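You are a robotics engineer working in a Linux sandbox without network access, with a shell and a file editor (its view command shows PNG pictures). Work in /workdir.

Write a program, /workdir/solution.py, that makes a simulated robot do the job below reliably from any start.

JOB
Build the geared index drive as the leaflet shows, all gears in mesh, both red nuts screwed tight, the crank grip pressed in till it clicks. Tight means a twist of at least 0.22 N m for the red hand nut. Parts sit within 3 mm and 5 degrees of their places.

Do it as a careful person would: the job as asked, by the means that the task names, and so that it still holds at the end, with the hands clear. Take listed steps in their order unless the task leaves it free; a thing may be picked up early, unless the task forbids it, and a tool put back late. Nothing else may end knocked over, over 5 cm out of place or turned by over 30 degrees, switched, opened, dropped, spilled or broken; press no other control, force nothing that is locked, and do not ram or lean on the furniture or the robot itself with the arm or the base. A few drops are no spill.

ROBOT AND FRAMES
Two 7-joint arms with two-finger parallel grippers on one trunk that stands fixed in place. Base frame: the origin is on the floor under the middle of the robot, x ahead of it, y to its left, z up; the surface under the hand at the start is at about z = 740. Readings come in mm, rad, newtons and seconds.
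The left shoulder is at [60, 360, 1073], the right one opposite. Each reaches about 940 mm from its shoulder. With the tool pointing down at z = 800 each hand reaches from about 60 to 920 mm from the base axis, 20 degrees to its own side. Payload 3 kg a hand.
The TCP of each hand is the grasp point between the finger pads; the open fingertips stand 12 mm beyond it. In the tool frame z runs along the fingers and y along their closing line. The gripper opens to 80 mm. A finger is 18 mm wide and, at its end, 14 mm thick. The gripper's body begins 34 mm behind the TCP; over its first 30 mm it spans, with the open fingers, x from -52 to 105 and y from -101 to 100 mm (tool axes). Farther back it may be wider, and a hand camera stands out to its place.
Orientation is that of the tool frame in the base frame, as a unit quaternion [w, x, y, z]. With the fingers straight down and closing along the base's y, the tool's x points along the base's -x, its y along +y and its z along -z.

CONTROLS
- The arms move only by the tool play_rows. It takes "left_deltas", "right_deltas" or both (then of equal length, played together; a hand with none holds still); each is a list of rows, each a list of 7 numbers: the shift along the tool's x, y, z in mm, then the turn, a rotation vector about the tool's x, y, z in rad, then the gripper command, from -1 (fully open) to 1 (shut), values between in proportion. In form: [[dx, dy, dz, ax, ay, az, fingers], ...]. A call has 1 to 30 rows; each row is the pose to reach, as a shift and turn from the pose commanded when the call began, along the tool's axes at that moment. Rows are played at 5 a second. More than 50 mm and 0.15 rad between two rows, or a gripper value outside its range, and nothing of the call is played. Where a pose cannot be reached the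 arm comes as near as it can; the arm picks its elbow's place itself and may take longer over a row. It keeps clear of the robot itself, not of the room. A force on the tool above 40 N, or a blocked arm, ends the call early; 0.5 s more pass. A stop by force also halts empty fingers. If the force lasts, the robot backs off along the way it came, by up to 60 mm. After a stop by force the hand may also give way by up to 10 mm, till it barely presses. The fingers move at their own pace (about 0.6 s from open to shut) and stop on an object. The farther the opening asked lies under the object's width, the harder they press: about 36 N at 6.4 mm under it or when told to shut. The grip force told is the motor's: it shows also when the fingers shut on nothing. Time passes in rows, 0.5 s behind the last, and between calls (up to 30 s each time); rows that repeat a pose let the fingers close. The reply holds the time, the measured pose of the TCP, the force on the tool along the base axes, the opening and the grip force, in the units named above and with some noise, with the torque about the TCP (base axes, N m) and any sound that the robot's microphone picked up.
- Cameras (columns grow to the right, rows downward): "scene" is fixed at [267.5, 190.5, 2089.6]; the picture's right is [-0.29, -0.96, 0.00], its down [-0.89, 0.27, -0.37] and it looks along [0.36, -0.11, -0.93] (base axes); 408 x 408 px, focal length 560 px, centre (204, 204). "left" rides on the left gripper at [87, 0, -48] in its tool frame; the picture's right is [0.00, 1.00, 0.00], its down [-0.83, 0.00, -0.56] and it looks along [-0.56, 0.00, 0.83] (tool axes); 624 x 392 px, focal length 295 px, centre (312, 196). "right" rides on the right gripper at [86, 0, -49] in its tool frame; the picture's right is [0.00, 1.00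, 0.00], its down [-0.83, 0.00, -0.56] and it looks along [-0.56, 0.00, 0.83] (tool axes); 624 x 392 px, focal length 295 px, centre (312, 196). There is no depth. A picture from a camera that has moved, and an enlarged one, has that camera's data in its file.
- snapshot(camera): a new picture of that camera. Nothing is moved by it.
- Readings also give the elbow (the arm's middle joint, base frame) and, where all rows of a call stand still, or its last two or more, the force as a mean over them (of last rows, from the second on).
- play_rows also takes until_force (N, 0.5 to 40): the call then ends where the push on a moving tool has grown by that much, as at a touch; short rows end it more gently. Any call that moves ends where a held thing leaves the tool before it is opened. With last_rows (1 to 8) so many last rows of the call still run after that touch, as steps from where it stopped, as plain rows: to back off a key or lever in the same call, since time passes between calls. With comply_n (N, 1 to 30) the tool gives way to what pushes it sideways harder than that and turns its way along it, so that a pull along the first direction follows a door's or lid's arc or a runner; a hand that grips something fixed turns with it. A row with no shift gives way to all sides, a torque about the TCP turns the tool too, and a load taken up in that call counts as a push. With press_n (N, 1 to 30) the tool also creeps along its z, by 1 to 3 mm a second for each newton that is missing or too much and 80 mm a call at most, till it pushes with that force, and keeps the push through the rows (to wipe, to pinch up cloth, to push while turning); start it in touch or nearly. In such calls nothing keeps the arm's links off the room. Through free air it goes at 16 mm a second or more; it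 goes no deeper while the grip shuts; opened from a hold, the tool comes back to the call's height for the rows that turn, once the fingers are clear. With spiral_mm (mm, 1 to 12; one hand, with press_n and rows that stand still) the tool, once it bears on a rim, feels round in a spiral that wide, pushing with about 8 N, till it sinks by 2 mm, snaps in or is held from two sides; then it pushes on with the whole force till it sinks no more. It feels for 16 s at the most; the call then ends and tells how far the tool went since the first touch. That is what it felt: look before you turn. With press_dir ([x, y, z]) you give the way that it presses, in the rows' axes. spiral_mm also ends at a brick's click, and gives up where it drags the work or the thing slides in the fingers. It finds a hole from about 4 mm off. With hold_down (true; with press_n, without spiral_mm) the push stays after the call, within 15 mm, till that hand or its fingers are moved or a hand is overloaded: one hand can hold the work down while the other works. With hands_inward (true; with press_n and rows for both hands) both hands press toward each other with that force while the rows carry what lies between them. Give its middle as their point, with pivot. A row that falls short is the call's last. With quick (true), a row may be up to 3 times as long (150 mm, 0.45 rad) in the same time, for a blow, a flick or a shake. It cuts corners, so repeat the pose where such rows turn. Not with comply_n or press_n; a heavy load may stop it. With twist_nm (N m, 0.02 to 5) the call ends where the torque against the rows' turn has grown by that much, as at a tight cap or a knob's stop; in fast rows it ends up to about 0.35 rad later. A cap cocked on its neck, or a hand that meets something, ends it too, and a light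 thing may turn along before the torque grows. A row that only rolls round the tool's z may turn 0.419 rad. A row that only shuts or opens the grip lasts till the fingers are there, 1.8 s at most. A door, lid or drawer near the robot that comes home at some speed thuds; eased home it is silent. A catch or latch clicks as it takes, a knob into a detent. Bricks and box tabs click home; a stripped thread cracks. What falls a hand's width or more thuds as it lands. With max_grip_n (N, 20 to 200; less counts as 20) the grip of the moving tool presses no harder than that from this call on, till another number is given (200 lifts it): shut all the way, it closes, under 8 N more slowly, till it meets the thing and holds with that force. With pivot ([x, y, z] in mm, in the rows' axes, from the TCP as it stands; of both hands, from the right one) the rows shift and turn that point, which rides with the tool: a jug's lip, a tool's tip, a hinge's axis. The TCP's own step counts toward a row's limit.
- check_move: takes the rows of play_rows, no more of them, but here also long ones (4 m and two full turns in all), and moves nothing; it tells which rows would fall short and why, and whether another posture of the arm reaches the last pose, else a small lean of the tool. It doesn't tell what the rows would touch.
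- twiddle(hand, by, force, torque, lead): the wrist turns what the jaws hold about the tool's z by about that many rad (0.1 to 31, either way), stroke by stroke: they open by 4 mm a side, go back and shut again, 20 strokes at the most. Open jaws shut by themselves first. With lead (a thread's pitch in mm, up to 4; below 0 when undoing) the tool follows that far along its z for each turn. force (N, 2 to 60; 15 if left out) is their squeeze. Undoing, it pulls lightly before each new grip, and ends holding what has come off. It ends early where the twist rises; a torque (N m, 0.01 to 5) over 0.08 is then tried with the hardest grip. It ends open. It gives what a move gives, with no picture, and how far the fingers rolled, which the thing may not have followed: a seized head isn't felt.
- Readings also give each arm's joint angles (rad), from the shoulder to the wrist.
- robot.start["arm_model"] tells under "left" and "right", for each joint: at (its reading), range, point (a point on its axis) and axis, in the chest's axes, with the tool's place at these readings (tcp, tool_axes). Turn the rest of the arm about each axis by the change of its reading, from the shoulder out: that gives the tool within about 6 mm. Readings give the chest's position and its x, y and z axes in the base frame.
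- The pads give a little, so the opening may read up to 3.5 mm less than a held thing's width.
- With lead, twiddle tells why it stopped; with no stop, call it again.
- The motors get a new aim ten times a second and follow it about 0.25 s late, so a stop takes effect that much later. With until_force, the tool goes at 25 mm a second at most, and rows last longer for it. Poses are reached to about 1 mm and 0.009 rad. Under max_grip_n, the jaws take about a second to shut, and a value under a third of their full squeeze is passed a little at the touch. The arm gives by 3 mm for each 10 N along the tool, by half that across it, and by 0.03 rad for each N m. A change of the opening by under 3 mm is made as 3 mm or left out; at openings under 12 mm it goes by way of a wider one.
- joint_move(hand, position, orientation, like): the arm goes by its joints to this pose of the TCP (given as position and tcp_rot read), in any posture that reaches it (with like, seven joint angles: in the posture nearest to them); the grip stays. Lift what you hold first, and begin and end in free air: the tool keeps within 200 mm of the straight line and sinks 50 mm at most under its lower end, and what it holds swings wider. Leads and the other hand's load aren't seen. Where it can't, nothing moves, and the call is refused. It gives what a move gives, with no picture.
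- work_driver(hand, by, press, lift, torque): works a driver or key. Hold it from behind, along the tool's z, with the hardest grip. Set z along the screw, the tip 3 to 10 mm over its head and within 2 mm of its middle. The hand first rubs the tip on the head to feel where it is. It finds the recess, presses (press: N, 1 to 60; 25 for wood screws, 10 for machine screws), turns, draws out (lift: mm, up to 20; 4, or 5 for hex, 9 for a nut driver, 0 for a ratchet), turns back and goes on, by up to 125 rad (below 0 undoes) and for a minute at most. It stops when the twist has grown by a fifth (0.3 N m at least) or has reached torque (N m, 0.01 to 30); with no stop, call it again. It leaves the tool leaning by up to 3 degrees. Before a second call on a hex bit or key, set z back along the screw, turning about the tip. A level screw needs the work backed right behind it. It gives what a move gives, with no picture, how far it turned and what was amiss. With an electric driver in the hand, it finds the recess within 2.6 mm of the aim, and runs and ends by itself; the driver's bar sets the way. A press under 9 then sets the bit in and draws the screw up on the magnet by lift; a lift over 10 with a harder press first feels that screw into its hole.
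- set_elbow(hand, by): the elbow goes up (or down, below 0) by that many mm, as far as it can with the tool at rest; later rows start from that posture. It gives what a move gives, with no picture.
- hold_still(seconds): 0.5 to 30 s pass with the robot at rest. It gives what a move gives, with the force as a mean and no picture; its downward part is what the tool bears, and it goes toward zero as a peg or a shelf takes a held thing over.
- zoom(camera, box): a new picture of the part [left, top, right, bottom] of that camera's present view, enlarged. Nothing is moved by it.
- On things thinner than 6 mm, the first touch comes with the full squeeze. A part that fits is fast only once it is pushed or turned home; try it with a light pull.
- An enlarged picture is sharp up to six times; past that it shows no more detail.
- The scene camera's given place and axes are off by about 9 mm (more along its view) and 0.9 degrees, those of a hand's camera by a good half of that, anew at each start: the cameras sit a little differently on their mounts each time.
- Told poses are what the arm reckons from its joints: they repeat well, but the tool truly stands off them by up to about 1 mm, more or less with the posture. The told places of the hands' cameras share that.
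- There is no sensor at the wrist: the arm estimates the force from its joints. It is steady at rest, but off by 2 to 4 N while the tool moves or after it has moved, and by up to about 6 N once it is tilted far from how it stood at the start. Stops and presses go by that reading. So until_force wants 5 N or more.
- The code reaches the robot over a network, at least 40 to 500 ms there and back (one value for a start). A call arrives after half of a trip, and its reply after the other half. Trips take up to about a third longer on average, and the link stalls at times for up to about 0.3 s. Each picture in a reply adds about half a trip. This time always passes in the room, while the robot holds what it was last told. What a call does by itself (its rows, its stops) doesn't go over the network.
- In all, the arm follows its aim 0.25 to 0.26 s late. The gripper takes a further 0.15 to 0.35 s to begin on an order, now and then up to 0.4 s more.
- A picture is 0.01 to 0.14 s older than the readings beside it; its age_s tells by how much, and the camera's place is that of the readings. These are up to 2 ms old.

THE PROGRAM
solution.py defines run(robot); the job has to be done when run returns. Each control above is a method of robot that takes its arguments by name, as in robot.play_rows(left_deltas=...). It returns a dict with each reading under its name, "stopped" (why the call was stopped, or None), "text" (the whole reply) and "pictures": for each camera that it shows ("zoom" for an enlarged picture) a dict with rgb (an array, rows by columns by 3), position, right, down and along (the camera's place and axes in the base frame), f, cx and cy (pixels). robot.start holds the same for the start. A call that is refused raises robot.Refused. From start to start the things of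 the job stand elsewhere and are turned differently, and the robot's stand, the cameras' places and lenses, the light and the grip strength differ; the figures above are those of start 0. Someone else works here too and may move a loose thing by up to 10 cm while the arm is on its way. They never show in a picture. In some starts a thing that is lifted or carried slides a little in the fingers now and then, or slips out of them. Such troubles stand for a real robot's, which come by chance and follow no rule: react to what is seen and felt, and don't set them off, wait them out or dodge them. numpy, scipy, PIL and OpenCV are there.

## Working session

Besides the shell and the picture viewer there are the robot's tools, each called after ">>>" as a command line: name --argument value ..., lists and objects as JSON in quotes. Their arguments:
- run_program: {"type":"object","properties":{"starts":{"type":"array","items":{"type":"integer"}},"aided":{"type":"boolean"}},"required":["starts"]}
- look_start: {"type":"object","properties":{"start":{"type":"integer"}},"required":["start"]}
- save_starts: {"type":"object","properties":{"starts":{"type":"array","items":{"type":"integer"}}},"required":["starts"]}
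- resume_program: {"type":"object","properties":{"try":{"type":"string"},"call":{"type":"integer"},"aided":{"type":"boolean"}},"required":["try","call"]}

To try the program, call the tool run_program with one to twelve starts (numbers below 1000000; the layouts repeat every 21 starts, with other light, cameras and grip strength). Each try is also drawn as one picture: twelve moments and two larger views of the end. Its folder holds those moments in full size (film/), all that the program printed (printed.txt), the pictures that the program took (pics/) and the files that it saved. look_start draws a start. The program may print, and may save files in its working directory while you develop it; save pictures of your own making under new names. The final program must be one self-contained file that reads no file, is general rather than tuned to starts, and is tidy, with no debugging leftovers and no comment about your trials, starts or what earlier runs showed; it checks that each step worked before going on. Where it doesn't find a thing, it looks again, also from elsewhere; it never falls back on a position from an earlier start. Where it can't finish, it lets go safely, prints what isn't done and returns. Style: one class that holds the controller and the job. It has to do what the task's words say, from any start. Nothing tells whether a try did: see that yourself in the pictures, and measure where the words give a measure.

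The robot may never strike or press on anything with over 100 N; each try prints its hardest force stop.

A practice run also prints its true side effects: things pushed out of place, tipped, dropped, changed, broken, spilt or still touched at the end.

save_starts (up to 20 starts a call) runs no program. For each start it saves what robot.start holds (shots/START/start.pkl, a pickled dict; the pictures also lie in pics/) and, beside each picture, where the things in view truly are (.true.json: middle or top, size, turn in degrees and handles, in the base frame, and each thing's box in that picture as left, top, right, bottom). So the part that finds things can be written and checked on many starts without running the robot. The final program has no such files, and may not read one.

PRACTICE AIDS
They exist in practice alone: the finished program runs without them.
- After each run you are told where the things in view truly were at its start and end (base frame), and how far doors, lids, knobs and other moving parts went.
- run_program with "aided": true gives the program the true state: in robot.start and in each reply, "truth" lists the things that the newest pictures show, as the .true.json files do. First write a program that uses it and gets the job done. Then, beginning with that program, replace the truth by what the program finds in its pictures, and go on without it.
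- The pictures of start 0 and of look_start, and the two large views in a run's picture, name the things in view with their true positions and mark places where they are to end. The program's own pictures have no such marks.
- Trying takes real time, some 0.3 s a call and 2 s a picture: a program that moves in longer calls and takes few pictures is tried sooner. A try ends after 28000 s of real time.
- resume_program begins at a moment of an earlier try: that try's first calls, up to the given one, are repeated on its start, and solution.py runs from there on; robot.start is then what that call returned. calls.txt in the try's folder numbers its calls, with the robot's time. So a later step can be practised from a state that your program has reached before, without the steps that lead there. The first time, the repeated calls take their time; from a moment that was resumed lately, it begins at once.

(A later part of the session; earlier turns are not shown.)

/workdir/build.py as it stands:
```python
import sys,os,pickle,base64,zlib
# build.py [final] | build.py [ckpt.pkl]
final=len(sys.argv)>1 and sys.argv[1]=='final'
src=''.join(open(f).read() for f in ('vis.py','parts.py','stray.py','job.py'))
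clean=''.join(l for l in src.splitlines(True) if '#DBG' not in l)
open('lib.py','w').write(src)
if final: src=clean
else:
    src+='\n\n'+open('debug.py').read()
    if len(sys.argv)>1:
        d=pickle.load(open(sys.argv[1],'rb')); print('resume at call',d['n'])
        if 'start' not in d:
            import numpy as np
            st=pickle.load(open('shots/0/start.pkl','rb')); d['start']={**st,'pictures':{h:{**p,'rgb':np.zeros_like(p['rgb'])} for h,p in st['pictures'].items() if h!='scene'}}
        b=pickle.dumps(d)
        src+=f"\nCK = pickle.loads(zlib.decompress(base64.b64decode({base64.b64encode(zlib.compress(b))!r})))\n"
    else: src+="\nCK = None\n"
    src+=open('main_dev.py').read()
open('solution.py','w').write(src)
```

```bash
cd /workdir && ls && wc -l vis.py parts.py stray.py job.py debug.py build.py main_*.py
```

```text
build.py
cal0.pkl
debug.py
devtools.py
ed.py
explore_lib.py
job.py
job_v1.py
job_v2.py
lg.sh
lib.py
main_dev.py
main_drop.py
main_std.py
main_stress.py
mont.py
o1.txt
o2.txt
parts.py
pics
runs
shots
showlog.py
sl.sh
solution.py
start0
stray.py
stray_v1.py
t1.py
t10.py
t11.py
t12.py
t13.py
t14.py
t15.py
t16.py
t17.py
t18.py
t19.py
t2.py
t20.py
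t21.py
t22.py
t23.py
t24.py
t25.py
t26.py
t27.py
t28.py
t3.py
t4.py
t5.py
t6.py
t7.py
t8.py
t9.py
tr.sh
tru.py
vis.py
   283 vis.py
   223 parts.py
   149 stray.py
  1202 job.py
    72 debug.py
    19 build.py
    34 main_dev.py
    74 main_drop.py
     6 main_std.py
    34 main_stress.py
  2096 total
```

```bash
cd /workdir && sed -n 1,520p job.py
```

```text
# ---------------------------------------------------------------- the hand

SIDE = {"left": 1, "right": -1}
UP = np.array([0.0, 0, 1])
FINGERS_DOWN = np.diag([-1.0, 1, -1, 1])
FINGERTIP = 12.0
MOST_TILT = np.radians(55)
SLIDE_OPENING = 24.0
THREAD_PITCH = 1.25
NUT_TORQUE = 0.35
VIEW_SPOTS = {"left": ((-190, 0), (50, 60), (60, 280), (-70, 290), (-190, 290)),
              "right": ((50, -280), (-70, -320), (-190, -320))}


def tool_pose(at, yaw, tilt=0.0):
    """Fingers down, leaning by tilt away from the camera's side; at yaw 0 the camera is on the robot's side."""
    return flat(*at, yaw) @ frame(turn=(0, -tilt, 0)) @ FINGERS_DOWN


def raised(pose, by, up=UP):
    return frame(by * up) @ pose


def leans(pose):
    return lean_of(pose) > 0.005


def heading(tool):
    return np.arctan2(-tool[0, 1], tool[1, 1])


def finger_solids(opening):
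    """The fingers, a little oversize, as they hide things from the camera."""
    return [prism(oblong(width, thick, (0, side * (opening / 2 + middle))), low, high)
            for side in (1, -1) for width, thick, middle, low, high in ((21, 16, 8.5, -7, 13.5), (25, 22, 18, -40, -5))]


def hand_boxes(opening):
    """The hand as boxes (middle, half size) in the tool frame; the first two are the pads, short of their tips."""
    pads = [((0, side * (opening / 2 + 7.5), 1.5), (9.5, 7.5, 7.5)) for side in (1, -1)]
    shanks = [((0, side * (opening / 2 + 17.5), -20), (11, 9.5, 14)) for side in (1, -1)]
    return np.array(pads + shanks + [((0, 0, -87), (22, 103, 53)), ((-37, 0, -64), (16, 17, 20)),
                                     ((67, 0, -74), (46, 15, 27)), ((0, 0, -180), (48, 48, 80))])


def box_gap(points, pose, boxes):
    """Least distance from world points to boxes that stand in the frame pose."""
    local = apply(inverse(pose), points)
    local = local[np.all(np.abs(local) < np.max(np.abs(boxes[:, 0]) + boxes[:, 1], axis=0) + 40, axis=1)]
    outside = np.abs(local[:, None] - boxes[:, 0]) - boxes[:, 1]
    return np.min(norm(outside.clip(0, None)) + outside.max(-1).clip(None, 0), initial=40)


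def lowest(pose, boxes):
    return np.min(apply(pose, boxes[:, 0])[:, 2] - boxes[:, 1] @ np.abs(pose[2, :3]))


def bounds(sort):
    low, high = sort.cloud.min(0), sort.cloud.max(0)
    return np.array([[(low + high) / 2, (high - low) / 2]])


def hold_pose(way, angle, tilt=0):
    """The tool in a part's frame for one way of grasping it; the more degrees of tilt, the deeper the pads' corner."""
    if abs(tilt) > 100:
        return frame((0, 0, 2 * way.middle), (np.pi, 0, 0)) @ hold_pose(way, -angle, np.copysign(180, tilt) - tilt)
    side = np.copysign(1, tilt)
    corner = tool_pose((-side * max(9 - abs(tilt) / 5, -6), 0, way.floor), 0, np.radians(tilt))
    return flat(0, 0, 0, angle - np.pi / 2) @ corner @ frame((-side * 9, 0, -FINGERTIP))


def holds_at(sort, pose, most_tilt):
    """The holds worth trying on a part at this pose, as (tool in the part's frame, width, tilt, weakness)."""
    tilts = [0] + [side * t for t in (12, 17, 22, 26, 30, 34, *range(38, 180, 8)) for side in (1, -1) if t <= most_tilt]
    level, holds = np.arctan2(pose[2, 0], -pose[2, 1]), []
    for rank, way in enumerate(sort.grasps):
        angles, shallows = way.angles, [0]
        if leans(pose):
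            angles = np.r_[angles, [level, level + np.pi] * (len(angles) > 4)]
            angles = angles[np.abs(pose[2, :2] @ [np.cos(angles), np.sin(angles)]) < (0.2 if len(angles) > 4 else 0.45)]
            shallows = np.linspace(0, min(5, way.middle - way.floor), 3)
        holds += [(hold_pose(way, angle, tilt) @ frame((0, 0, -by)), way.width, tilt, 2 * rank + by)
                  for angle, tilt, by in product(angles, tilts, shallows)]
    if abs(pose[2, 2]) < 0.15 and most_tilt > 90:
        for turn, tilt, aside in product((0, np.pi), (0, 0.35, -0.35, -0.7), (0, 5, -5)):
            by_ends = tool_pose(apply(pose, sort.middle), np.arctan2(-pose[0, 2], pose[1, 2]) + turn, tilt)
            holds.append((inverse(pose) @ by_ends @ frame((aside, 0, -6 - 4 * abs(tilt))), sort.height, 90, 9 + abs(aside)))
    return [hold for hold in holds if (pose @ hold[0])[2, 2] < -np.cos(MOST_TILT)]


def set_down(sort, hold, opening):
    """How best to let go of a part held like this: the cost, its pose then and the pose it settles in, over the origin."""
    def grounded(pose):
        return raised(pose, -np.min(apply(pose, sort.cloud)[:, 2]))

    if abs(hold[2, 1]) > 0.7:
        pose = grounded(FINGERS_DOWN @ inverse(hold))
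        return SimpleNamespace(cost=60, pose=pose, settled=pose)
    rights, *lies = RESTING.get(sort.name, (35,))
    rests = [(lean, 0) for lean in range(0, rights + 1, 2)] + list(product(range(-12, 17, 4), lies))
    options = []
    for (off, rest), side in product(rests, (1, -1)):
        pose, settled = (grounded(frame(turn=np.radians(side * lean) * hold[:3, 1])) for lean in (rest + off, rest))
        drop = max(0, 4 - lowest(pose @ hold, hand_boxes(opening)))
        if drop < 4 and (pose @ hold)[2, 2] < -np.cos(MOST_TILT):
            cost = abs(off) / 3 + 3 * drop + (30 + rest / 3 if rest else 100 * (sort is GRIP))
            options.append(SimpleNamespace(cost=cost, pose=raised(pose, drop), settled=settled))
    return min(options, key=lambda option: option.cost, default=None)


def fit_held(view, sort, pose, rock=0.01):
    """Refine the pose of a part between the pads, which leave it free to slide and swivel."""
    pads = view.tool @ frame((0, 0, 6))
    hold = inverse(pads) @ pose

    def model(change, _=None):
        return pads @ frame(change[:3], change[3:]) @ hold

    spread = (2, 0.7, 2, rock, 0.06, 0.04 if sort.folds else 0.001)
    change, share = fit_edges([view], sort.solids, model, spread, (3, 2, 1, 0.6, 0.4))
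    return model(change), share


def slipped_poses(view, sort, hold):
    """Likely poses of a part that has slid, swivelled or turned in the fingers."""
    pads = frame((0, 0, 6))
    swivels = np.linspace(-1, 1, 21) * min(0.7, 14 / sort.radius)
    turns = np.linspace(-1, 1, 11) * min(0.35, 10 / sort.radius) if sort.folds else [0]
    poses = [view.tool @ pads @ frame(turn=(0, a, 0)) @ inverse(pads) @ hold @ flat(0, 0, 0, b)
             for a, b in product(swivels, turns)]
    shifts = np.array(list(product(range(-11, 12), [0], range(-5, 13)))) @ view.tool[:3, :3].T
    return likely_poses(view, sort.solids, poses, shifts, 8)


# ---------------------------------------------------------------- the job

class Builder:
    """Finds the kit with the hand cameras and builds the drive in the leaflet's order."""

    def __init__(self, robot):
        self.robot = robot
        self.state = dict(robot.start)
        self.jaw = {hand: 80.0 for hand in SIDE}
        self.mount = {hand: np.eye(4) for hand in SIDE}
        self.cameras = {hand: make_view(robot.start["pictures"][hand]) for hand in SIDE}
        self.lens = {hand: inverse(self.tool(hand)) @ self.cameras[hand].told for hand in SIDE}
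        self.looks = {hand: 1 for hand in SIDE}
        self.at_rest = True
        self.active = "left"
        self.arms = {hand: self.measure_arm(hand) for hand in SIDE}
        self.base = None
        self.bench = None
        self.leaflet = np.zeros((0, 3))
        self.felt = np.zeros((0, 3))
        self.mishaps = []
        self.board = self.new_part(BOARD)
        middle = self.new_part(MIDDLE_GEAR, MIDDLE_AXLE, 8)
        crank = self.new_part(CRANK_GEAR, CRANK_AXLE, 8, middle)
        pinion = self.new_part(PINION, MIDDLE_AXLE, 20, middle)
        arm = self.new_part(ARM, CRANK_AXLE, 36, crank)
        self.parts = [self.new_part(WHITE_SPACER, MIDDLE_AXLE, 0), self.new_part(WHITE_SPACER, CRANK_AXLE, 0),
                      self.new_part(BLUE_SPACER, INDEX_AXLE, 0), middle, crank, pinion,
                      self.new_part(INDEX_GEAR, INDEX_AXLE, 21, pinion),
                      self.new_part(PILLAR, LEFT_STUD, 0), self.new_part(PILLAR, RIGHT_STUD, 0),
                      self.new_part(BRIDGE, (3, 20, 72), 45),
                      self.new_part(NUT, LEFT_STUD, 57), self.new_part(NUT, RIGHT_STUD, 57),
                      arm, self.new_part(GRIP, CRANK_AXLE, 38, arm)]

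    @staticmethod
    def new_part(sort, pin=None, level=0, mate=None):
        """pose is in the world while loose, in the tool while in hand, and in the base's frame once fitted."""
        return SimpleNamespace(sort=sort, pin=pin, level=level, mate=mate, pose=None, last_seen=None, hand=None,
                               width=0, fitted=False, done=False)

    # ------------------------------------------------------------ arms

    def call(self, control, **arguments):
        reply = getattr(self.robot, control)(**arguments)
        self.state.update(reply)
        self.at_rest = control == "hold_still"
        return reply

    def tool(self, hand):
        w, x, y, z = self.state[f"{hand}_tcp_rot"]
        return frame(self.state[f"{hand}_position"], Rotation.from_quat([x, y, z, w]).as_rotvec())

    def opening(self, hand):
        return self.state[f"{hand}_gripper_width"]

    def measure_arm(self, hand):
        model = self.state["arm_model"][hand]
        shoulder, elbow, wrist = np.array(model["point"])[[0, 3, 4]]
        offset = np.array(model["tcp"]) - wrist
        along = abs(offset @ model["axis"][6])
        return SimpleNamespace(shoulder=self.state["chest position"] + shoulder @ np.array(self.state["chest axes"]),
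                               span=norm(elbow - shoulder) + norm(wrist - elbow), along=along,
                               across=np.sqrt(offset @ offset - along ** 2), roll=model["range"][6])

    def spare_reach(self, hand, tool):
        """How far the arm is from being stretched out at this pose."""
        arm = self.arms[hand]
        line = tool[:3, 3] - arm.along * tool[:3, 2] - arm.shoulder
        along = line @ tool[:3, 2]
        return arm.span - np.hypot(norm(line - along * tool[:3, 2]) - arm.across, along)

    def roll(self, hand, tool):
        """The last joint's angle at this pose, about, and the arm's bearing."""
        arm = self.arms[hand]
        line = tool[:3, 3] - arm.along * tool[:3, 2] - arm.shoulder
        bearing, middle = np.arctan2(line[1], line[0]), np.mean(arm.roll)
        return middle + wrap(SIDE[hand] * (heading(tool) - bearing) - middle), bearing

    def reaches(self, hand, tool, spare=8):
        low, high = self.arms[hand].roll
        return (self.spare_reach(hand, tool) > spare and low + 0.2 < self.roll(hand, tool)[0] < high - 0.1
                and tool[2, 2] < -np.cos(MOST_TILT + 0.05))

    def pulled_in(self, hand, tool, spare=25):
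        """The pose, slid toward the shoulder as far as it takes to reach it."""
        toward = (self.arms[hand].shoulder - tool[:3, 3]) * [1, 1, 0]
        for _ in range(80):
            if self.spare_reach(hand, tool) > spare:
                break
            tool = frame(5 * toward / norm(toward)) @ tool
        return tool

    def between(self, hand, start, goal, step, pace=1.0):
        """Poses up to goal, turning the way that the wrist allows; pace above 1 turns late, below 1 early."""
        yaws = [bearing + SIDE[hand] * roll for roll, bearing in (self.roll(hand, start), self.roll(hand, goal))]
        first, last = (flat(0, 0, 0, -yaw) @ pose for yaw, pose in zip(yaws, (start, goal)))
        lean = turn_of(inverse(first) @ last)
        line = goal[:3, 3] - start[:3, 3]
        turn = np.hypot(yaws[1] - yaws[0], norm(lean)) * max(1, pace)
        count = int(max(norm(line) * max(1, 1 / pace) / step, turn / min(0.13, step / 200))) + 1
        poses = []
        for t in np.arange(1, count + 1) / count:
            gone, turned = (t, t ** pace) if pace >= 1 else (t ** (1 / pace), t)
            pose = flat(0, 0, 0, yaws[0] + turned * (yaws[1] - yaws[0])) @ first @ frame(turn=turned * lean)
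            pose[:3, 3] = start[:3, 3] + gone * line
            poses.append(pose)
        return poses

    def play(self, hand, steps, **options):
        """Play poses given in the tool's present frame; a held thing that gets away ends the step."""
        rows = [[*map(float, step[:3, 3]), *map(float, turn_of(step)), 1 - self.jaw[hand] / 40] for step in steps]
        reply = self.call("play_rows", **{f"{hand}_deltas": rows}, **options)
        part = self.held(hand)
        if part and ("left the tool" in (reply["stopped"] or "") or self.opening(hand) < 0.8 * part.width - 2):
            self.lose(part)
            raise RuntimeError(f"the {part.sort.name} slipped out of the fingers")
        return reply

    def bear(self, hand, steps, force, **options):
        """Play steps while pushing straight down with this force."""
        return self.play(hand, steps, press_n=force, press_dir=[float(v) for v in -self.tool(hand)[2, :3]], **options)

    def follow(self, hand, poses, **options):
        """Go through world poses; returns why the arm stopped early, if it did."""
        for i in range(0, len(poses), 22):
            back = inverse(self.tool(hand))
            reply = self.play(hand, [back @ pose for pose in poses[i:i + 22]], **options)
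            if reply["stopped"]:
                return reply["stopped"]
        return None

    def move(self, hand, goal, step=40, **options):
        return self.follow(hand, self.between(hand, self.tool(hand), goal, step), **options)

    def rise(self, hand, by, step=15, **options):
        return self.move(hand, raised(self.tool(hand), by), step, **options)

    def close_in(self, hand, goal, heights, up=UP, **options):
        """Sink toward goal by way of these heights, mending the place each time; the joints stick if they go back."""
        foot = frame(self.held(hand).pose[:3, 3] if self.held(hand) else (0, 0, 0))
        for height in heights:
            aim = raised(goal, height, up)
            askew = turn_of(inverse(aim) @ self.tool(hand))
            if norm(askew) < 0.009:
                aim = aim @ foot @ frame(turn=askew) @ inverse(foot)
            if self.move(hand, aim, 5 if options else 10, **options):
                break
            self.note("  close", height, (self.tool(hand) @ foot - goal @ foot)[:3, 3], np.degrees(turn_of(self.tool(hand) @ inverse(goal))))  #DBG

    def set_jaws(self, hand, opening):
        self.jaw[hand] = float(np.clip(opening, 0, 80))
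        self.play(hand, [np.eye(4)])

    def route(self, hand, goal, step, pace):
        """Poses from over the hand to over goal that stay in reach and just clear what stands between, if there are any."""
        start, cloud = self.tool(hand), self.obstacles()
        poses = [self.pulled_in(hand, pose, 5) for pose in [start] + self.between(hand, start, goal, step, pace)]
        levels = []
        for pose in poses:
            near = cloud[norm(cloud[:, :2] - pose[:2, 3]) < 270]
            floor = min(start[2, 3], goal[2, 3]) if self.held(hand) else max(pose[2, 3], self.bench_level() + 75)
            clear = (z for z in floor + np.arange(0, 260, 8) if self.gap(hand, raised(pose, z - pose[2, 3]), near) > 12)
            levels.append(next(clear, None))
            if levels[-1] is None:
                return None
        levels = np.r_[max(levels[0], start[2, 3]), levels[1:-1], max(levels[-1], goal[2, 3])]
        levels = np.minimum(np.maximum.accumulate(levels), np.maximum.accumulate(levels[::-1])[::-1])
        return [raised(pose, z - pose[2, 3]) for pose, z in zip(poses, maximum_filter1d(levels, 3))]

    def travel(self, hand, goal):
        """Go to goal, carrying no higher than need be."""
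        step, routes = 26 if self.held(hand) else 44, []
        for pace in (1, 2.5, 0.4):
            route = self.route(hand, goal, step, pace)
            if route:
                routes.append((max(pose[2, 3] for pose in route), route))
                if routes[-1][0] < max(goal[2, 3], self.tool(hand)[2, 3], self.bench_level() + 150) + 20:
                    break
        if not routes:
            raise RuntimeError("no clear way for the hand")
        route = min(routes, key=lambda r: r[0])[1]
        corners = [self.tool(hand), route[0], *route, route[-1], goal]
        stopped = self.follow(hand, [p for a, b in zip(corners, corners[1:]) for p in self.between(hand, a, b, step + 3)])
        if stopped or norm(self.tool(hand)[:3, 3] - goal[:3, 3]) > 8:
            self.mishaps.append((hand, goal))
            raise RuntimeError(f"the {hand} hand didn't get there ({stopped})")

    def park(self, hand):
        place = self.arms[hand].shoulder + [430, 170 * SIDE[hand], -70]
        if norm(self.tool(hand)[:3, 3] - place) > 20:
            self.travel(hand, tool_pose(place, 0))

    def take_turn(self, hand):
        """Get the other hand out of this one's way."""
        self.active = hand
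        self.park("left" if hand == "right" else "right")

    # ------------------------------------------------------------ what stands where

    def bench_level(self):
        return 740.0 if self.base is None else self.base[2, 3] - BASE_HEIGHT

    def held(self, hand):
        return next((part for part in self.parts if part.hand == hand), None)

    def pose_of(self, part):
        if part.hand:
            return self.tool(part.hand) @ part.pose
        return self.base @ part.pose if part.fitted else part.pose

    def lose(self, part):
        """Forget where the part is; the search for it begins where it last was."""
        at = apply(self.pose_of(part), part.sort.middle)
        part.last_seen = np.r_[at[:2], min(at[2], self.bench_level() + 35)]
        part.pose, part.hand, part.fitted = None, None, False

    def standing(self, *but):
        """Sort and pose of each known thing that isn't in a hand."""
        but = [id(thing) for thing in but]
        things = [(p.sort, self.pose_of(p)) for p in self.parts + [self.board]
                  if p.pose is not None and not p.hand and id(p) not in but]
        return things + ([] if self.base is None or id(BASE) in but else [(BASE, self.base)])

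    def loose(self, but=None):
        """The parts that lie about at a known place."""
        return [p for p in self.parts if p is not but and p.pose is not None and not (p.fitted or p.hand)]

    def obstacles(self, *but):
        return np.vstack([self.leaflet, self.felt] + [apply(pose, sort.cloud) for sort, pose in self.standing(*but)])

    def hand_gap(self, tool, opening, cloud):
        boxes = hand_boxes(opening)
        return min(box_gap(cloud, tool, boxes), lowest(tool, boxes) - self.bench_level())

    def gap(self, hand, tool, cloud):
        """Room round the hand and what it carries."""
        gap, part = self.hand_gap(tool, self.opening(hand), cloud), self.held(hand)
        if part:
            pose, boxes = tool @ part.pose, bounds(part.sort)
            gap = min(gap, box_gap(cloud, pose, boxes), lowest(pose, boxes) - self.bench_level())
        return gap

    # ------------------------------------------------------------ looking

    def look(self, hand, points=None):
        """A view from the hand's camera: all of it, or enlarged to show these world points."""
        if not self.at_rest:
            self.call("hold_still", seconds=0.6)
        if points is None:
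            picture = self.robot.snapshot(camera=hand)["pictures"][hand]
        else:
            camera = self.camera_at(hand, self.tool(hand))
            pixels = project(camera, points).clip(0, camera.size)
            half = camera.size / 2 * np.clip(np.max((np.ptp(pixels, axis=0) + 24) / camera.size), 1 / 6, 1)
            middle = np.clip((pixels.min(0) + pixels.max(0)) / 2, half, camera.size - half)
            box = [int(round(v)) for v in (*(middle - half), *(middle + half))]
            picture = self.robot.zoom(camera=hand, box=box)["pictures"]["zoom"]
        view = make_view(picture, self.mount[hand])
        self.looks[hand] += 1
        change = inverse(self.tool(hand) @ self.lens[hand]) @ view.told
        self.lens[hand] = self.lens[hand] @ frame(change[:3, 3] / self.looks[hand], turn_of(change) / self.looks[hand])
        view.tool = view.told @ inverse(self.lens[hand])
        view.fingers = finger_solids(self.opening(hand))
        return view

    def camera_at(self, hand, tool):
        """The view that the hand would have from a pose, without its picture."""
        camera = self.cameras[hand]
        return SimpleNamespace(pose=tool @ self.lens[hand] @ self.mount[hand], f=camera.f, centre=camera.centre,
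                               size=camera.size, tool=tool, fingers=finger_solids(self.opening(hand)))

    def screened(self, views, but=None):
        """Tell the views what is known to stand in them, other than the thing looked for."""
        for view in views:
            view.blockers = [(view.fingers, view.tool)] + [(sort.solids, pose) for sort, pose in self.standing(but)]
            view.blockers += [(p.sort.solids, view.tool @ p.pose) for p in self.parts if p.hand and p is not but]
        return views

    def find_base(self):
        """First rough pose of the base, before the cameras are calibrated."""
        level = self.bench_level() + BASE_HEIGHT
        for x, y, z, yaw in ((560, 100, 300, 0), (480, 250, 360, 0), (480, -50, 360, 0), (620, 100, 360, -0.6)):
            self.take_turn("left")
            self.travel("left", tool_pose((x, y, level + z), yaw))
            views = self.screened([self.look("left")])
            fits = [self.fit_base_roughly(views, pose @ flat(0, 0, 0, turn))
                    for pose in candidates(views[0], BASE, level) for turn in (0, np.pi)]
            pose, share = max(fits, key=lambda fit: fit[1], default=(None, 0))
            self.note("base", share, pose)  #DBG
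            if share > 0.7:
                self.base = flat(*pose[:2, 3], level, yaw_of(pose))
                return
        raise RuntimeError("the base wasn't found")

    @staticmethod
    def fit_base_roughly(views, pose):
        """Fit the rim to the bench top's border first, which nothing else resembles, then all edges."""
        view = views[0]
        wood = cv2.GaussianBlur(200 * np.float32(~is_bench(bench_tones(view))), (0, 0), 1.5)
        border = SimpleNamespace(**{**vars(view), "image": np.dstack([wood] * 3)})
        rim = SimpleNamespace(solids=BASE.solids[:1], middle=np.zeros(3))
        pose, _ = fit_pose([border], rim, pose, (15, 15, 10, 0.015, 0.015, 0.05), (30, 20, 12, 8, 5))
        return fit_pose(views, BASE, pose, (3, 3, 3, 0.015, 0.015, 0.01), (5, 3, 2, 2))

    def calibrate(self, hand):
        """Find how the camera truly sits on the hand, from views of the base in differing poses."""
        self.take_turn(hand)
        aim = apply(self.base, (0, 0, 20)) - [0, 20 * (1 - SIDE[hand]), 0]
        views, seen = [], []
        for yaw, tilt in ((0, 0), (0, 22), (60, -10), (-75, 0), (-150, -28), (-150, 0), (-30, -20), (30, 10)):
            tool = tool_pose((0, 0, 0), np.radians(SIDE[hand] * yaw), np.radians(tilt))
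            camera = tool @ self.lens[hand]
            self.travel(hand, self.pulled_in(hand, frame(aim - 250 * camera[:3, 2] - camera[:3, 3]) @ tool))
            view = self.screened([self.look(hand)], BASE)[0]
            pose, share = self.fit_base_roughly([view], self.base)
            self.note("calibration view", share, pose)  #DBG
            if share > 0.7:
                views.append(view)
                seen.append(inverse(view.pose) @ pose)
            if len(views) == 6:
                break
        if len(views) < 4:
            raise RuntimeError(f"the {hand} camera couldn't be calibrated")
        self.base[2, 3] = self.feel_base(hand)
        corners = np.array(list(product((-100, 100), (-50, 50), (0, 50))))

        def misses(x):
            mount, base = frame(x[:3], x[3:6] / 100), self.base @ flat(*x[6:8], 0, x[8] / 100)
            return np.ravel([apply(v.told @ mount @ pose, corners) - apply(base, corners) for v, pose in zip(views, seen)])

        fit = least_squares(misses, np.zeros(9), loss="soft_l1", f_scale=0.5)
        self.note("mount", fit.x, np.std(fit.fun), np.abs(fit.fun).max())  #DBG
        if np.median(np.abs(fit.fun)) > 1:
            raise RuntimeError(f"the {hand} camera's views don't agree")
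        self.mount[hand] = frame(fit.x[:3], fit.x[3:6] / 100)
        self.base = self.base @ flat(*fit.x[6:8], 0, fit.x[8] / 100)
        for view in views:
            view.pose = view.told @ self.mount[hand]
        return views

    def feel_base(self, hand):
        """The height of the base's top, by a light touch."""
        self.jaw[hand] = SLIDE_OPENING
        self.travel(hand, tool_pose(apply(self.base, (60, -62, FINGERTIP + 22)), yaw_of(self.base) + np.pi / 2))
        if not self.rise(hand, -40, 2, until_force=6):
            raise RuntimeError("the base wasn't felt")
        level = self.tool(hand)[2, 3] - FINGERTIP
        self.note("felt", level, self.state[f"{hand}_contact_force"])  #DBG
        self.rise(hand, 25, 8)
        return level

    def view_from(self, hand, tool):
        """A whole view from this pose, or from as near it as the arm's reach and the leaflet allow."""
        self.take_turn(hand)
        self.jaw[hand] = 80.0
        tool = self.pulled_in(hand, tool)
        for _ in range(15):
            if box_gap(self.leaflet, tool, hand_boxes(80)) < 20:
                tool = frame((-10, 0, 0)) @ tool
        self.travel(hand, tool)
        return self.look(hand)

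    def view_of(self, hand, at, distance, yaw, tilt=0.0):
        """A whole view with a world point in its middle."""
        tool = tool_pose((0, 0, 0), yaw, tilt)
        camera = tool @ self.lens[hand] @ self.mount[hand]
        return self.view_from(hand, frame(at - distance * camera[:3, 2] - camera[:3, 3]) @ tool)

    def view_side(self, hand):
        """Views of this hand's side of the bench."""
        return [self.view_from(hand, tool_pose(self.base[:3, 3] + (x, y, 215), 0)) for x, y in VIEW_SPOTS[hand]]

    def survey(self):
        """Calibrate both cameras and find the bench top, the leaflet and every part."""
        self.find_base()
        views = self.calibrate("right")[:1] + self.view_side("right")
        views += self.calibrate("left")[:1] + self.view_side("left")
        for part in self.parts + [self.board]:
            self.spot(part, views)
        self.map_bench(views)
        for part in self.parts:
            if part.pose is not None and self.behind_leaflet(part.pose[:3, 3]):
                part.pose = None
```

```bash
cd /workdir && sed -n 520,860p job.py
```

```text
    def ground(self, at):
        """The height of what lies under a spot: the base, the peg board or the bench top."""
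        for sort, pose, top in ((BASE, self.base, 0), (BOARD, self.board.pose, BOARD_HEIGHT)):
            if pose is not None and np.all(np.abs(apply(inverse(pose), at)[:2]) < sort.face.outline.max(0)):
                return pose[2, 3] + top
        return self.bench_level()

    def behind_leaflet(self, at):
        at, wall = apply(inverse(self.base), at), apply(inverse(self.base), self.leaflet)
        wall = wall[np.abs(wall[:, 0] - at[0]) < 8]
        return len(wall) > 0 and at[1] > wall[:, 1].min()

    def sightings(self, sort, views, heights):
        """Things of this sort that stand upright on the ground in the views and aren't known yet, as (merit, pose)."""
        taken = [pose[:3, 3] for _, pose in self.standing(BASE, self.board)]
        found = []
        for view, height in product(self.screened(views), heights):
            for merit, pose in find(view, sort, self.bench_level() + height):
                at = pose[:3, 3]
                ground = self.bench_level() + height if self.board.pose is None else self.ground(at)
                if (merit > 0.5 and abs(at[2] - ground) < 4.5 and not self.behind_leaflet(at)
                        and all(norm(other - at) > 15 for other in taken)):
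                    in_socket = sort is GRIP and ground > self.bench_level()
                    found.append((merit, flat(*at[:2], ground + in_socket, yaw_of(pose))))
        return sorted(found, key=lambda f: -f[0])

    def spot(self, part, views):
        """Find a loose thing that stands upright; one that was seen before is taken to be there or near there."""
        sort, before, part.pose = part.sort, part.pose, None
        usual = BOARD_HEIGHT if sort.name in ON_BOARD else 0
        found = []
        if before is None:
            found = self.sightings(sort, views, {usual})
        elif any(in_sight(view, apply(before, sort.cloud)).mean() > 0.9 for view in self.screened(views)):
            found = [f for f in self.sightings(sort, views, {usual, 0}) if norm(f[1][:3, 3] - before[:3, 3]) < 130]
        self.note("spot", sort.name, [(round(m, 2), p[:3, 3].round()) for m, p in found[:6]])  #DBG
        part.pose = found[0][1] if found else before

    def refresh(self, views):
        """Follow the loose things that may have been shifted since they were seen."""
        for part in [self.board] + self.loose():
            if part.pose is not None and not leans(part.pose):
                self.spot(part, views)
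        return views

    def map_bench(self, views):
        """The outline of the bench top, and the leaflet as a leaning wall behind the base."""
        tops, feet = [], []
        for view in self.screened(views):
            points, pixels, inside = plan_view(view, self.bench_level(), 5.0)
            inside[inside] = in_sight(view, points[inside])
            colours = sample(bench_tones(view), pixels)
            blue = cv2.erode(np.uint8(is_bench(colours) & (colours[..., 1] - colours[..., 0] > -0.15) & inside), None)
            tops.append(points[blue > 0, :2])
            paper = cv2.erode(np.uint8((likeness(colours, (0.17, -0.2, 0.4)) > 0.3) & inside), np.ones((2, 2)))
            feet.append(points[paper > 0])
        self.bench = cv2.convexHull(np.float32(np.vstack(tops)))
        feet = apply(inverse(self.base), np.vstack(feet))
        feet = feet[(feet[:, 1] > 140) & (np.abs(feet[:, 0]) < 400)]
        walls = []
        for x in range(-400, 400, 10):
            column = np.sort(feet[np.abs(feet[:, 0] - x) <= 5, 1])
            if len(column) > 8:
                walls += [(x, column[2] - 5 + 0.42 * z, z - BASE_HEIGHT) for z in range(0, 280, 12)]
        self.leaflet = apply(self.base, np.reshape(walls, (-1, 3)))
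        self.note("leaflet", self.leaflet[::24 * 5, :2].round().tolist(), "bench", cv2.boundingRect(self.bench))  #DBG

    def hints(self, sort, views):
        """Spots where the views show something unknown that may be of this sort, the likeliest first."""
        rim = ring_samples(np.float64(self.bench[:, 0]), 20)[0]
        top = np.c_[rim, np.full(len(rim), self.bench_level())]
        spots = [apply(pose, sort.middle) for _, pose in self.sightings(sort, views, (0, BOARD_HEIGHT, BASE_HEIGHT))[:1]]
        for view in views:
            view.signs = signs_of(view, sort, top, self.leaflet)
        return spots + [spot for spot in likely_spots(views, sort, top, 4) if all(norm(spot - s) > 12 for s in spots)]

    def look_round(self, part, at):
        """Look at a spot from three sides for a lost part, however it lies; returns whether it was found."""
        sort, hand = part.sort, "left" if at[1] > self.base[1, 3] - 110 else "right"
        views = self.refresh([self.view_of(hand, at, 260, yaw) for yaw in (0, -1.1, 1.1)])
        best, best_share = None, 0.62
        for spot in self.hints(sort, views):
            showing = [view for view in views if np.all(np.abs(project(view, spot) - view.centre) < view.size / 2)]
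            if len(showing) > 1 and best_share < 0.76:
                pose, share = find_tumbled(showing, sort, spot, self.bench_level())
                middle = apply(pose, sort.middle)
                known = any(norm(apply(other, kind.middle) - middle) < 10 for kind, other in self.standing(BASE, self.board))
                self.note("tumbled", sort.name, share, pose, "spot", spot, "known", known, views=showing, sort=sort)  #DBG
                if share > best_share and not known:
                    best, best_share = pose, share
        if best is not None and best[2, 2] > 0 and np.ptp(sort.cloud[:, :2] @ best[2, :2]) < 3.2:
            x, y, z = apply(best, sort.middle) - sort.middle
            ground = self.ground((x, y, z))
            best = flat(x, y, ground if abs(z - ground) < 2.5 else z, yaw_of(best))
        part.pose = best
        return best is not None

    def search(self, part):
        """Look for a lost part round where it last was, then all over the bench."""
        found = part.last_seen is not None and self.look_round(part, part.last_seen)
        if not found:
            views = self.refresh(self.view_side("left") + self.view_side("right"))
            found = any(self.look_round(part, spot) for spot in self.hints(part.sort, views))
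        part.last_seen = None
        if not found:
            raise RuntimeError(f"the {part.sort.name} wasn't found")

    def relocate(self, hand, part):
        """Measure a loose part from close by; returns whether it was there."""
        views = self.screened([self.look(hand, apply(part.pose, part.sort.cloud))], part)
        tip = 0.6 / part.sort.extent * leans(part.pose)
        pose, share = fit_any_turn(views, part.sort, part.pose, (3, 3, 0.7, tip, tip, 0.05), (5, 3, 1.5, 0.8, 0.6))
        self.note("relocate", part.sort.name, share, pose, views=views, sort=part.sort)  #DBG
        if share > 0.5:
            part.pose = pose
        else:
            self.lose(part)
        return share > 0.5

    def confirm(self, hand, part):
        """Measure a loose part from close by, and see that what was planned for it still holds."""
        seen, sort = part.pose, part.sort
        if not self.relocate(hand, part):
            raise RuntimeError(f"the {sort.name} isn't where it was seen")
        change = inverse(seen) @ part.pose
        turn = wrap(yaw_of(change), 2 * np.pi / (sort.folds or 1))
        if norm(apply(change, sort.middle) - sort.middle) > 6 or max(abs(turn), lean_of(change)) > 0.15:
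            raise RuntimeError(f"the {sort.name} has moved")
        part.pose = part.pose @ flat(0, 0, 0, turn - yaw_of(change))

    def measure_hold(self, hand):
        """Measure how the part sits between the fingers; returns whether it showed."""
        part = self.held(hand)
        around = np.vstack([apply(self.tool(hand) @ frame((0, 0, z)) @ part.pose, part.sort.cloud) for z in (0, 4)])
        view = self.screened([self.look(hand, around)], part)[0]
        pose, share = fit_held(view, part.sort, view.tool @ part.pose)
        if share < 0.7:
            view = self.screened([self.look(hand, np.vstack([around + (9, 9, 0), around - 9]))], part)[0]
            fits = [fit_held(view, part.sort, guess, 0.05) for guess in slipped_poses(view, part.sort, part.pose)]
            pose, share = max([(pose, share + 0.03)] + fits, key=lambda fit: fit[1])
        self.note("hold", part.sort.name, share, pose, "moved", (inverse(view.tool) @ pose)[:3, 3] - part.pose[:3, 3], np.degrees(turn_of(inverse(view.tool) @ pose @ inverse(part.pose))), "width", self.opening(hand), views=[view], sort=part.sort)  #DBG
        if share > 0.45:
            part.pose = inverse(view.tool) @ pose
        return share > 0.45

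    def measure_base(self, hand, marks):
        """Measure the base anew with this hand, most finely at the marks (groups of world points)."""
        views = self.screened([self.look(hand)] + [self.look(hand, points) for points in marks], BASE)
        pose, share = fit_pose(views, BASE, self.base, (2, 2, 1, 0.001, 0.001, 0.005), (4, 2.5, 1.5, 1))
        if share < 0.5:
            raise RuntimeError("the base doesn't show clearly")
        pins = SimpleNamespace(solids=BASE.solids[2:], middle=BASE.middle)
        pose, pin_share = fit_pose(views, pins, pose, (0.7, 0.7, 0.4, 0.001, 0.001, 0.003), (1.5, 1, 0.6))
        self.note("base", share, pin_share, pose, views=views[::-1], sort=BASE)  #DBG
        middle = apply(inverse(self.base), np.vstack(marks).mean(0))
        self.base = flat(*apply(pose, middle), yaw_of(pose)) @ frame(-middle)
        return views

    def measure_fitted(self, part, views, sink=0.3):
        """Measure a part on the base; returns the share of its edges that showed."""
        self.screened(views, part)
        pose, share = fit_any_turn(views, part.sort, self.pose_of(part), (1.2, 1.2, sink, 0, 0, 0.05), (4, 3, 2, 1, 0.6))
        self.note("fitted", part.sort.name, share, pose, "local", inverse(self.base) @ pose, views=views[::-1], sort=part.sort)  #DBG
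        if share > 0.45:
            part.pose = inverse(self.base) @ pose
        return share

    # ------------------------------------------------------------ planning

    def seats(self, part):
        """The world poses that count as this part's place; its turn suits the gear or square that it meets."""
        sort, mate = part.sort, part.mate
        seat = flat(*part.pin[:2], part.level)
        if sort is CRANK_GEAR:
            seat = seat @ flat(0, 0, 0, np.pi / 12 - 2 * wrap(yaw_of(mate.pose), MIDDLE_GEAR.pitch))
        elif sort is INDEX_GEAR:
            seat = seat @ flat(0, 0, 0, np.pi / 30 - 0.4 * wrap(yaw_of(mate.pose), PINION.pitch))
        elif sort is PINION:
            seat = flat(*mate.pose[:2, 3], part.level, yaw_of(mate.pose))
        elif sort is ARM:
            outward = np.radians(195)
            seat = flat(*mate.pose[:2, 3], part.level, outward + wrap(yaw_of(mate.pose) - outward, np.pi / 2))
            seat = seat @ flat(13, 0, 0)
        elif sort is GRIP:
            seat = flat(*apply(mate.pose, (17, 0, 0))[:2], part.level, yaw_of(mate.pose))
        return [self.base @ seat @ flat(0, 0, 0, a) for a in np.arange(0, 6.28, 2 * np.pi / (sort.folds or 24))]

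    @staticmethod
    def entry(part):
        """How far over its place a part is when it first meets what it goes onto."""
        return {"pinion": 32, "crank arm": 12, "crank grip": 10}.get(part.sort.name, part.pin[2] - part.level)

    def strain(self, hand, tool, gap):
        """How awkward a pose is: little room, a stretched arm, a wound-up wrist, trouble there before."""
        troubles = sum(hand == which and norm((tool - other)[:2, 3]) < 35 and np.abs(tool - other)[:3, :3].max() < 0.15
                       for which, other in self.mishaps)
        return (max(0, 8 - gap) ** 2 / 4 + max(0, 30 - self.spare_reach(hand, tool)) ** 2 / 60
                + abs(self.roll(hand, tool)[0]) + 15 * troubles)

    def pickups(self, part, pose, cloud=None, most_tilt=180):
        """Every workable grasp of the part at this pose, the easiest first."""
        cloud, own = self.obstacles(part) if cloud is None else cloud, apply(pose, part.sort.cloud)
        cloud = cloud[norm(cloud[:, :2] - pose[:2, 3]) < 260 + part.sort.radius]
        approach = [frame((0, 0, z)) for z in ((2.5, -12, -28) if leans(pose) else (0,))]
        options = []
        for hand, (hold, width, tilt, weakness) in product(SIDE, holds_at(part.sort, pose, most_tilt)):
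            tool = pose @ hold
            if not self.reaches(hand, tool) or lowest(tool, hand_boxes(width + 14)) < self.bench_level() + 1.5:
                continue
            for play in (14, 7):
                gap = min(self.hand_gap(tool @ step, width + play, cloud) for step in approach)
                if gap > 3.5:
                    break
            if gap > 1.5 and box_gap(own, tool, hand_boxes(width + play)) > 1.5:
                cost = self.strain(hand, tool, gap) + abs(tilt) / 3 + (14 - play) / 4 + weakness
                options.append(SimpleNamespace(hand=hand, hold=hold, width=width, opening=width + play, tilt=tilt, cost=cost))
        return sorted(options, key=lambda option: option.cost)

    def best_seat(self, part, hand, hold, width, cloud):
        """The easiest way to fit a part held like this: (cost, seat, how far short of it the hand must stop)."""
        options = []
        for seat in self.seats(part):
            tool = seat @ hold
            if not self.reaches(hand, tool, 12):
                continue
            for short in range(0, 33, 4) if part.sort.name in SLEEVES else (0,):
                gap = self.hand_gap(raised(tool, short), width + 8, cloud)
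                if gap > 2.5:
                    options.append((self.strain(hand, tool, gap) + short / 3, seat, short))
                    break
        return min(options, key=lambda option: option[0], default=None)

    def direct_plan(self, part, pose, cloud=None):
        """The best grasp at this pose from which the part can go straight to its place, if there is one."""
        if part.mate and not part.mate.fitted:
            return None
        options = self.pickups(part, pose, cloud, {"bridge": 0, "crank grip": 55}.get(part.sort.name, 12))
        cloud, best, known = self.obstacles(part), None, {}
        cloud = cloud[norm(cloud[:, :2] - self.base[:2, 3]) < 330]
        for option in options:
            if best and option.cost > best[0]:
                break
            turn = round(wrap(heading(option.hold) + 0.01, 2 * np.pi / (part.sort.folds or 24)), 2)
            key = option.hand, option.tilt, option.width, turn
            if key not in known:
                known[key] = self.best_seat(part, option.hand, option.hold, option.width, cloud)
            if known[key] and (best is None or option.cost + known[key][0] < best[0]):
                best = option.cost + known[key][0], option
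        return best

    def ferry_plan(self, part, pose, cloud=None):
        """The best grasp at this pose for setting the part down elsewhere and more upright, if there is one."""
        best = None
        for option in self.pickups(part, pose, cloud):
            if best and option.cost > best[0]:
                break
            rest = set_down(part.sort, option.hold, option.opening)
            if rest and (best is None or option.cost + rest.cost < best[0]):
                best = option.cost + rest.cost, option
        return best

    def rest_for(self, hand):
        """A free pose on the bench where the hand can put its part, and from where the part is best taken again."""
        part, opening, cloud = self.held(hand), self.opening(hand) + 10, self.obstacles()
        hold, low = inverse(part.pose), cloud[cloud[:, 2] < self.bench_level() + 60]
        rest, options = set_down(part.sort, hold, opening), []
        spots = sorted(product(range(-230, 80, 25), range(-300, 400, 40)), key=lambda s: np.hypot(s[0] + 160, s[1] + 50))
        for at in self.base[:2, 3] + spots if rest else ():
            if norm(low[:, :2] - at).min() < 35 or cv2.pointPolygonTest(self.bench, tuple(map(float, at)), True) < 35:
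                continue
            places = []
            for yaw in np.radians(np.arange(0, 360, 15)):
                place = flat(*at, self.bench_level(), yaw + yaw_of(self.base))
                tool = place @ rest.pose @ hold
                if self.reaches(hand, tool, 20) and box_gap(low, place @ rest.pose, bounds(part.sort)) > 18:
                    gap = self.hand_gap(tool, opening, cloud)
                    if gap > 2:
                        places.append((self.strain(hand, tool, gap), place))
            for cost, place in sorted(places, key=lambda p: p[0])[:6:2]:
                pose = place @ rest.settled
                plan = self.direct_plan(part, pose) or leans(pose) and self.ferry_plan(part, pose)
                options.append((cost + (plan[0] if plan else 1000), place @ rest.pose))
            if sum(cost < 1000 for cost, _ in options) >= 3 or len(options) > 45:
                break
        if not options:
            raise RuntimeError(f"no free place to put the {part.sort.name}")
        return min(options, key=lambda option: option[0])[1]

    # ------------------------------------------------------------ handling

    def pick(self, part, option):
        """Look at the part from just over it, take it, and lift it clear."""
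        hand = option.hand
        self.take_turn(hand)
        self.jaw[hand] = float(option.opening)
        over = 28 + max(0, FINGERTIP - 10 - apply(inverse(option.hold), part.sort.cloud)[:, 2].min())
        up = -(part.pose @ option.hold)[:3, 2] if leans(part.pose) else UP
        self.travel(hand, raised(part.pose @ option.hold, over, up))
        self.confirm(hand, part)
        goal = part.pose @ option.hold
        self.move(hand, raised(goal, over - 8, up), 15)
        self.close_in(hand, goal, (10, 3), up, until_force=9)
        short = (self.tool(hand)[:3, 3] - goal[:3, 3]) @ up
        if short < 5.5:
            if self.move(hand, raised(self.tool(hand), -short, up), 1.5, until_force=6):
                self.rise(hand, 3)
            self.set_jaws(hand, 0)
        self.note("gripped", short, self.opening(hand), self.state[f"{hand}_finger_force"], self.state[f"{hand}_contact_force"])  #DBG
        if not -5 < self.opening(hand) - option.width < 4:
            self.lose(part)
            self.mishaps.append((hand, goal))
            self.set_jaws(hand, option.opening)
            self.move(hand, raised(self.tool(hand), over, up), 15)
            raise RuntimeError(f"the grasp of the {part.sort.name} failed")
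        part.pose, part.hand, part.width = inverse(self.tool(hand)) @ part.pose, hand, self.opening(hand)
        self.rise(hand, 22, 6)

    def let_go(self, hand, fitted=False, lift=35):
        part = self.held(hand)
        pose = self.pose_of(part)
        part.pose, part.hand, part.fitted = inverse(self.base) @ pose if fitted else pose, None, fitted
        self.set_jaws(hand, self.opening(hand) + 10)
        self.rise(hand, lift, 10)

    def put_down(self, hand):
        """Set the held part on a free piece of the bench, to be taken again in a better way."""
        part, rest = self.held(hand), self.rest_for(hand)
        self.note("rest", rest)  #DBG
        self.travel(hand, raised(rest @ inverse(part.pose), 22))
        self.measure_hold(hand)
        goal = rest @ inverse(part.pose)
        if self.hand_gap(goal, self.opening(hand), self.obstacles()) < -1 or not self.reaches(hand, goal):
            raise RuntimeError(f"the {part.sort.name} has shifted in the fingers")
        self.move(hand, raised(goal, 10), 10)
        self.move(hand, raised(goal, -1), 2, until_force=7)
        if self.height_over(hand, goal) > 5:
            self.rise(hand, 30)
            self.felt = np.vstack([self.felt, apply(rest, part.sort.cloud)])
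            raise RuntimeError("something lies where the part was to be put")
        self.let_go(hand)
```

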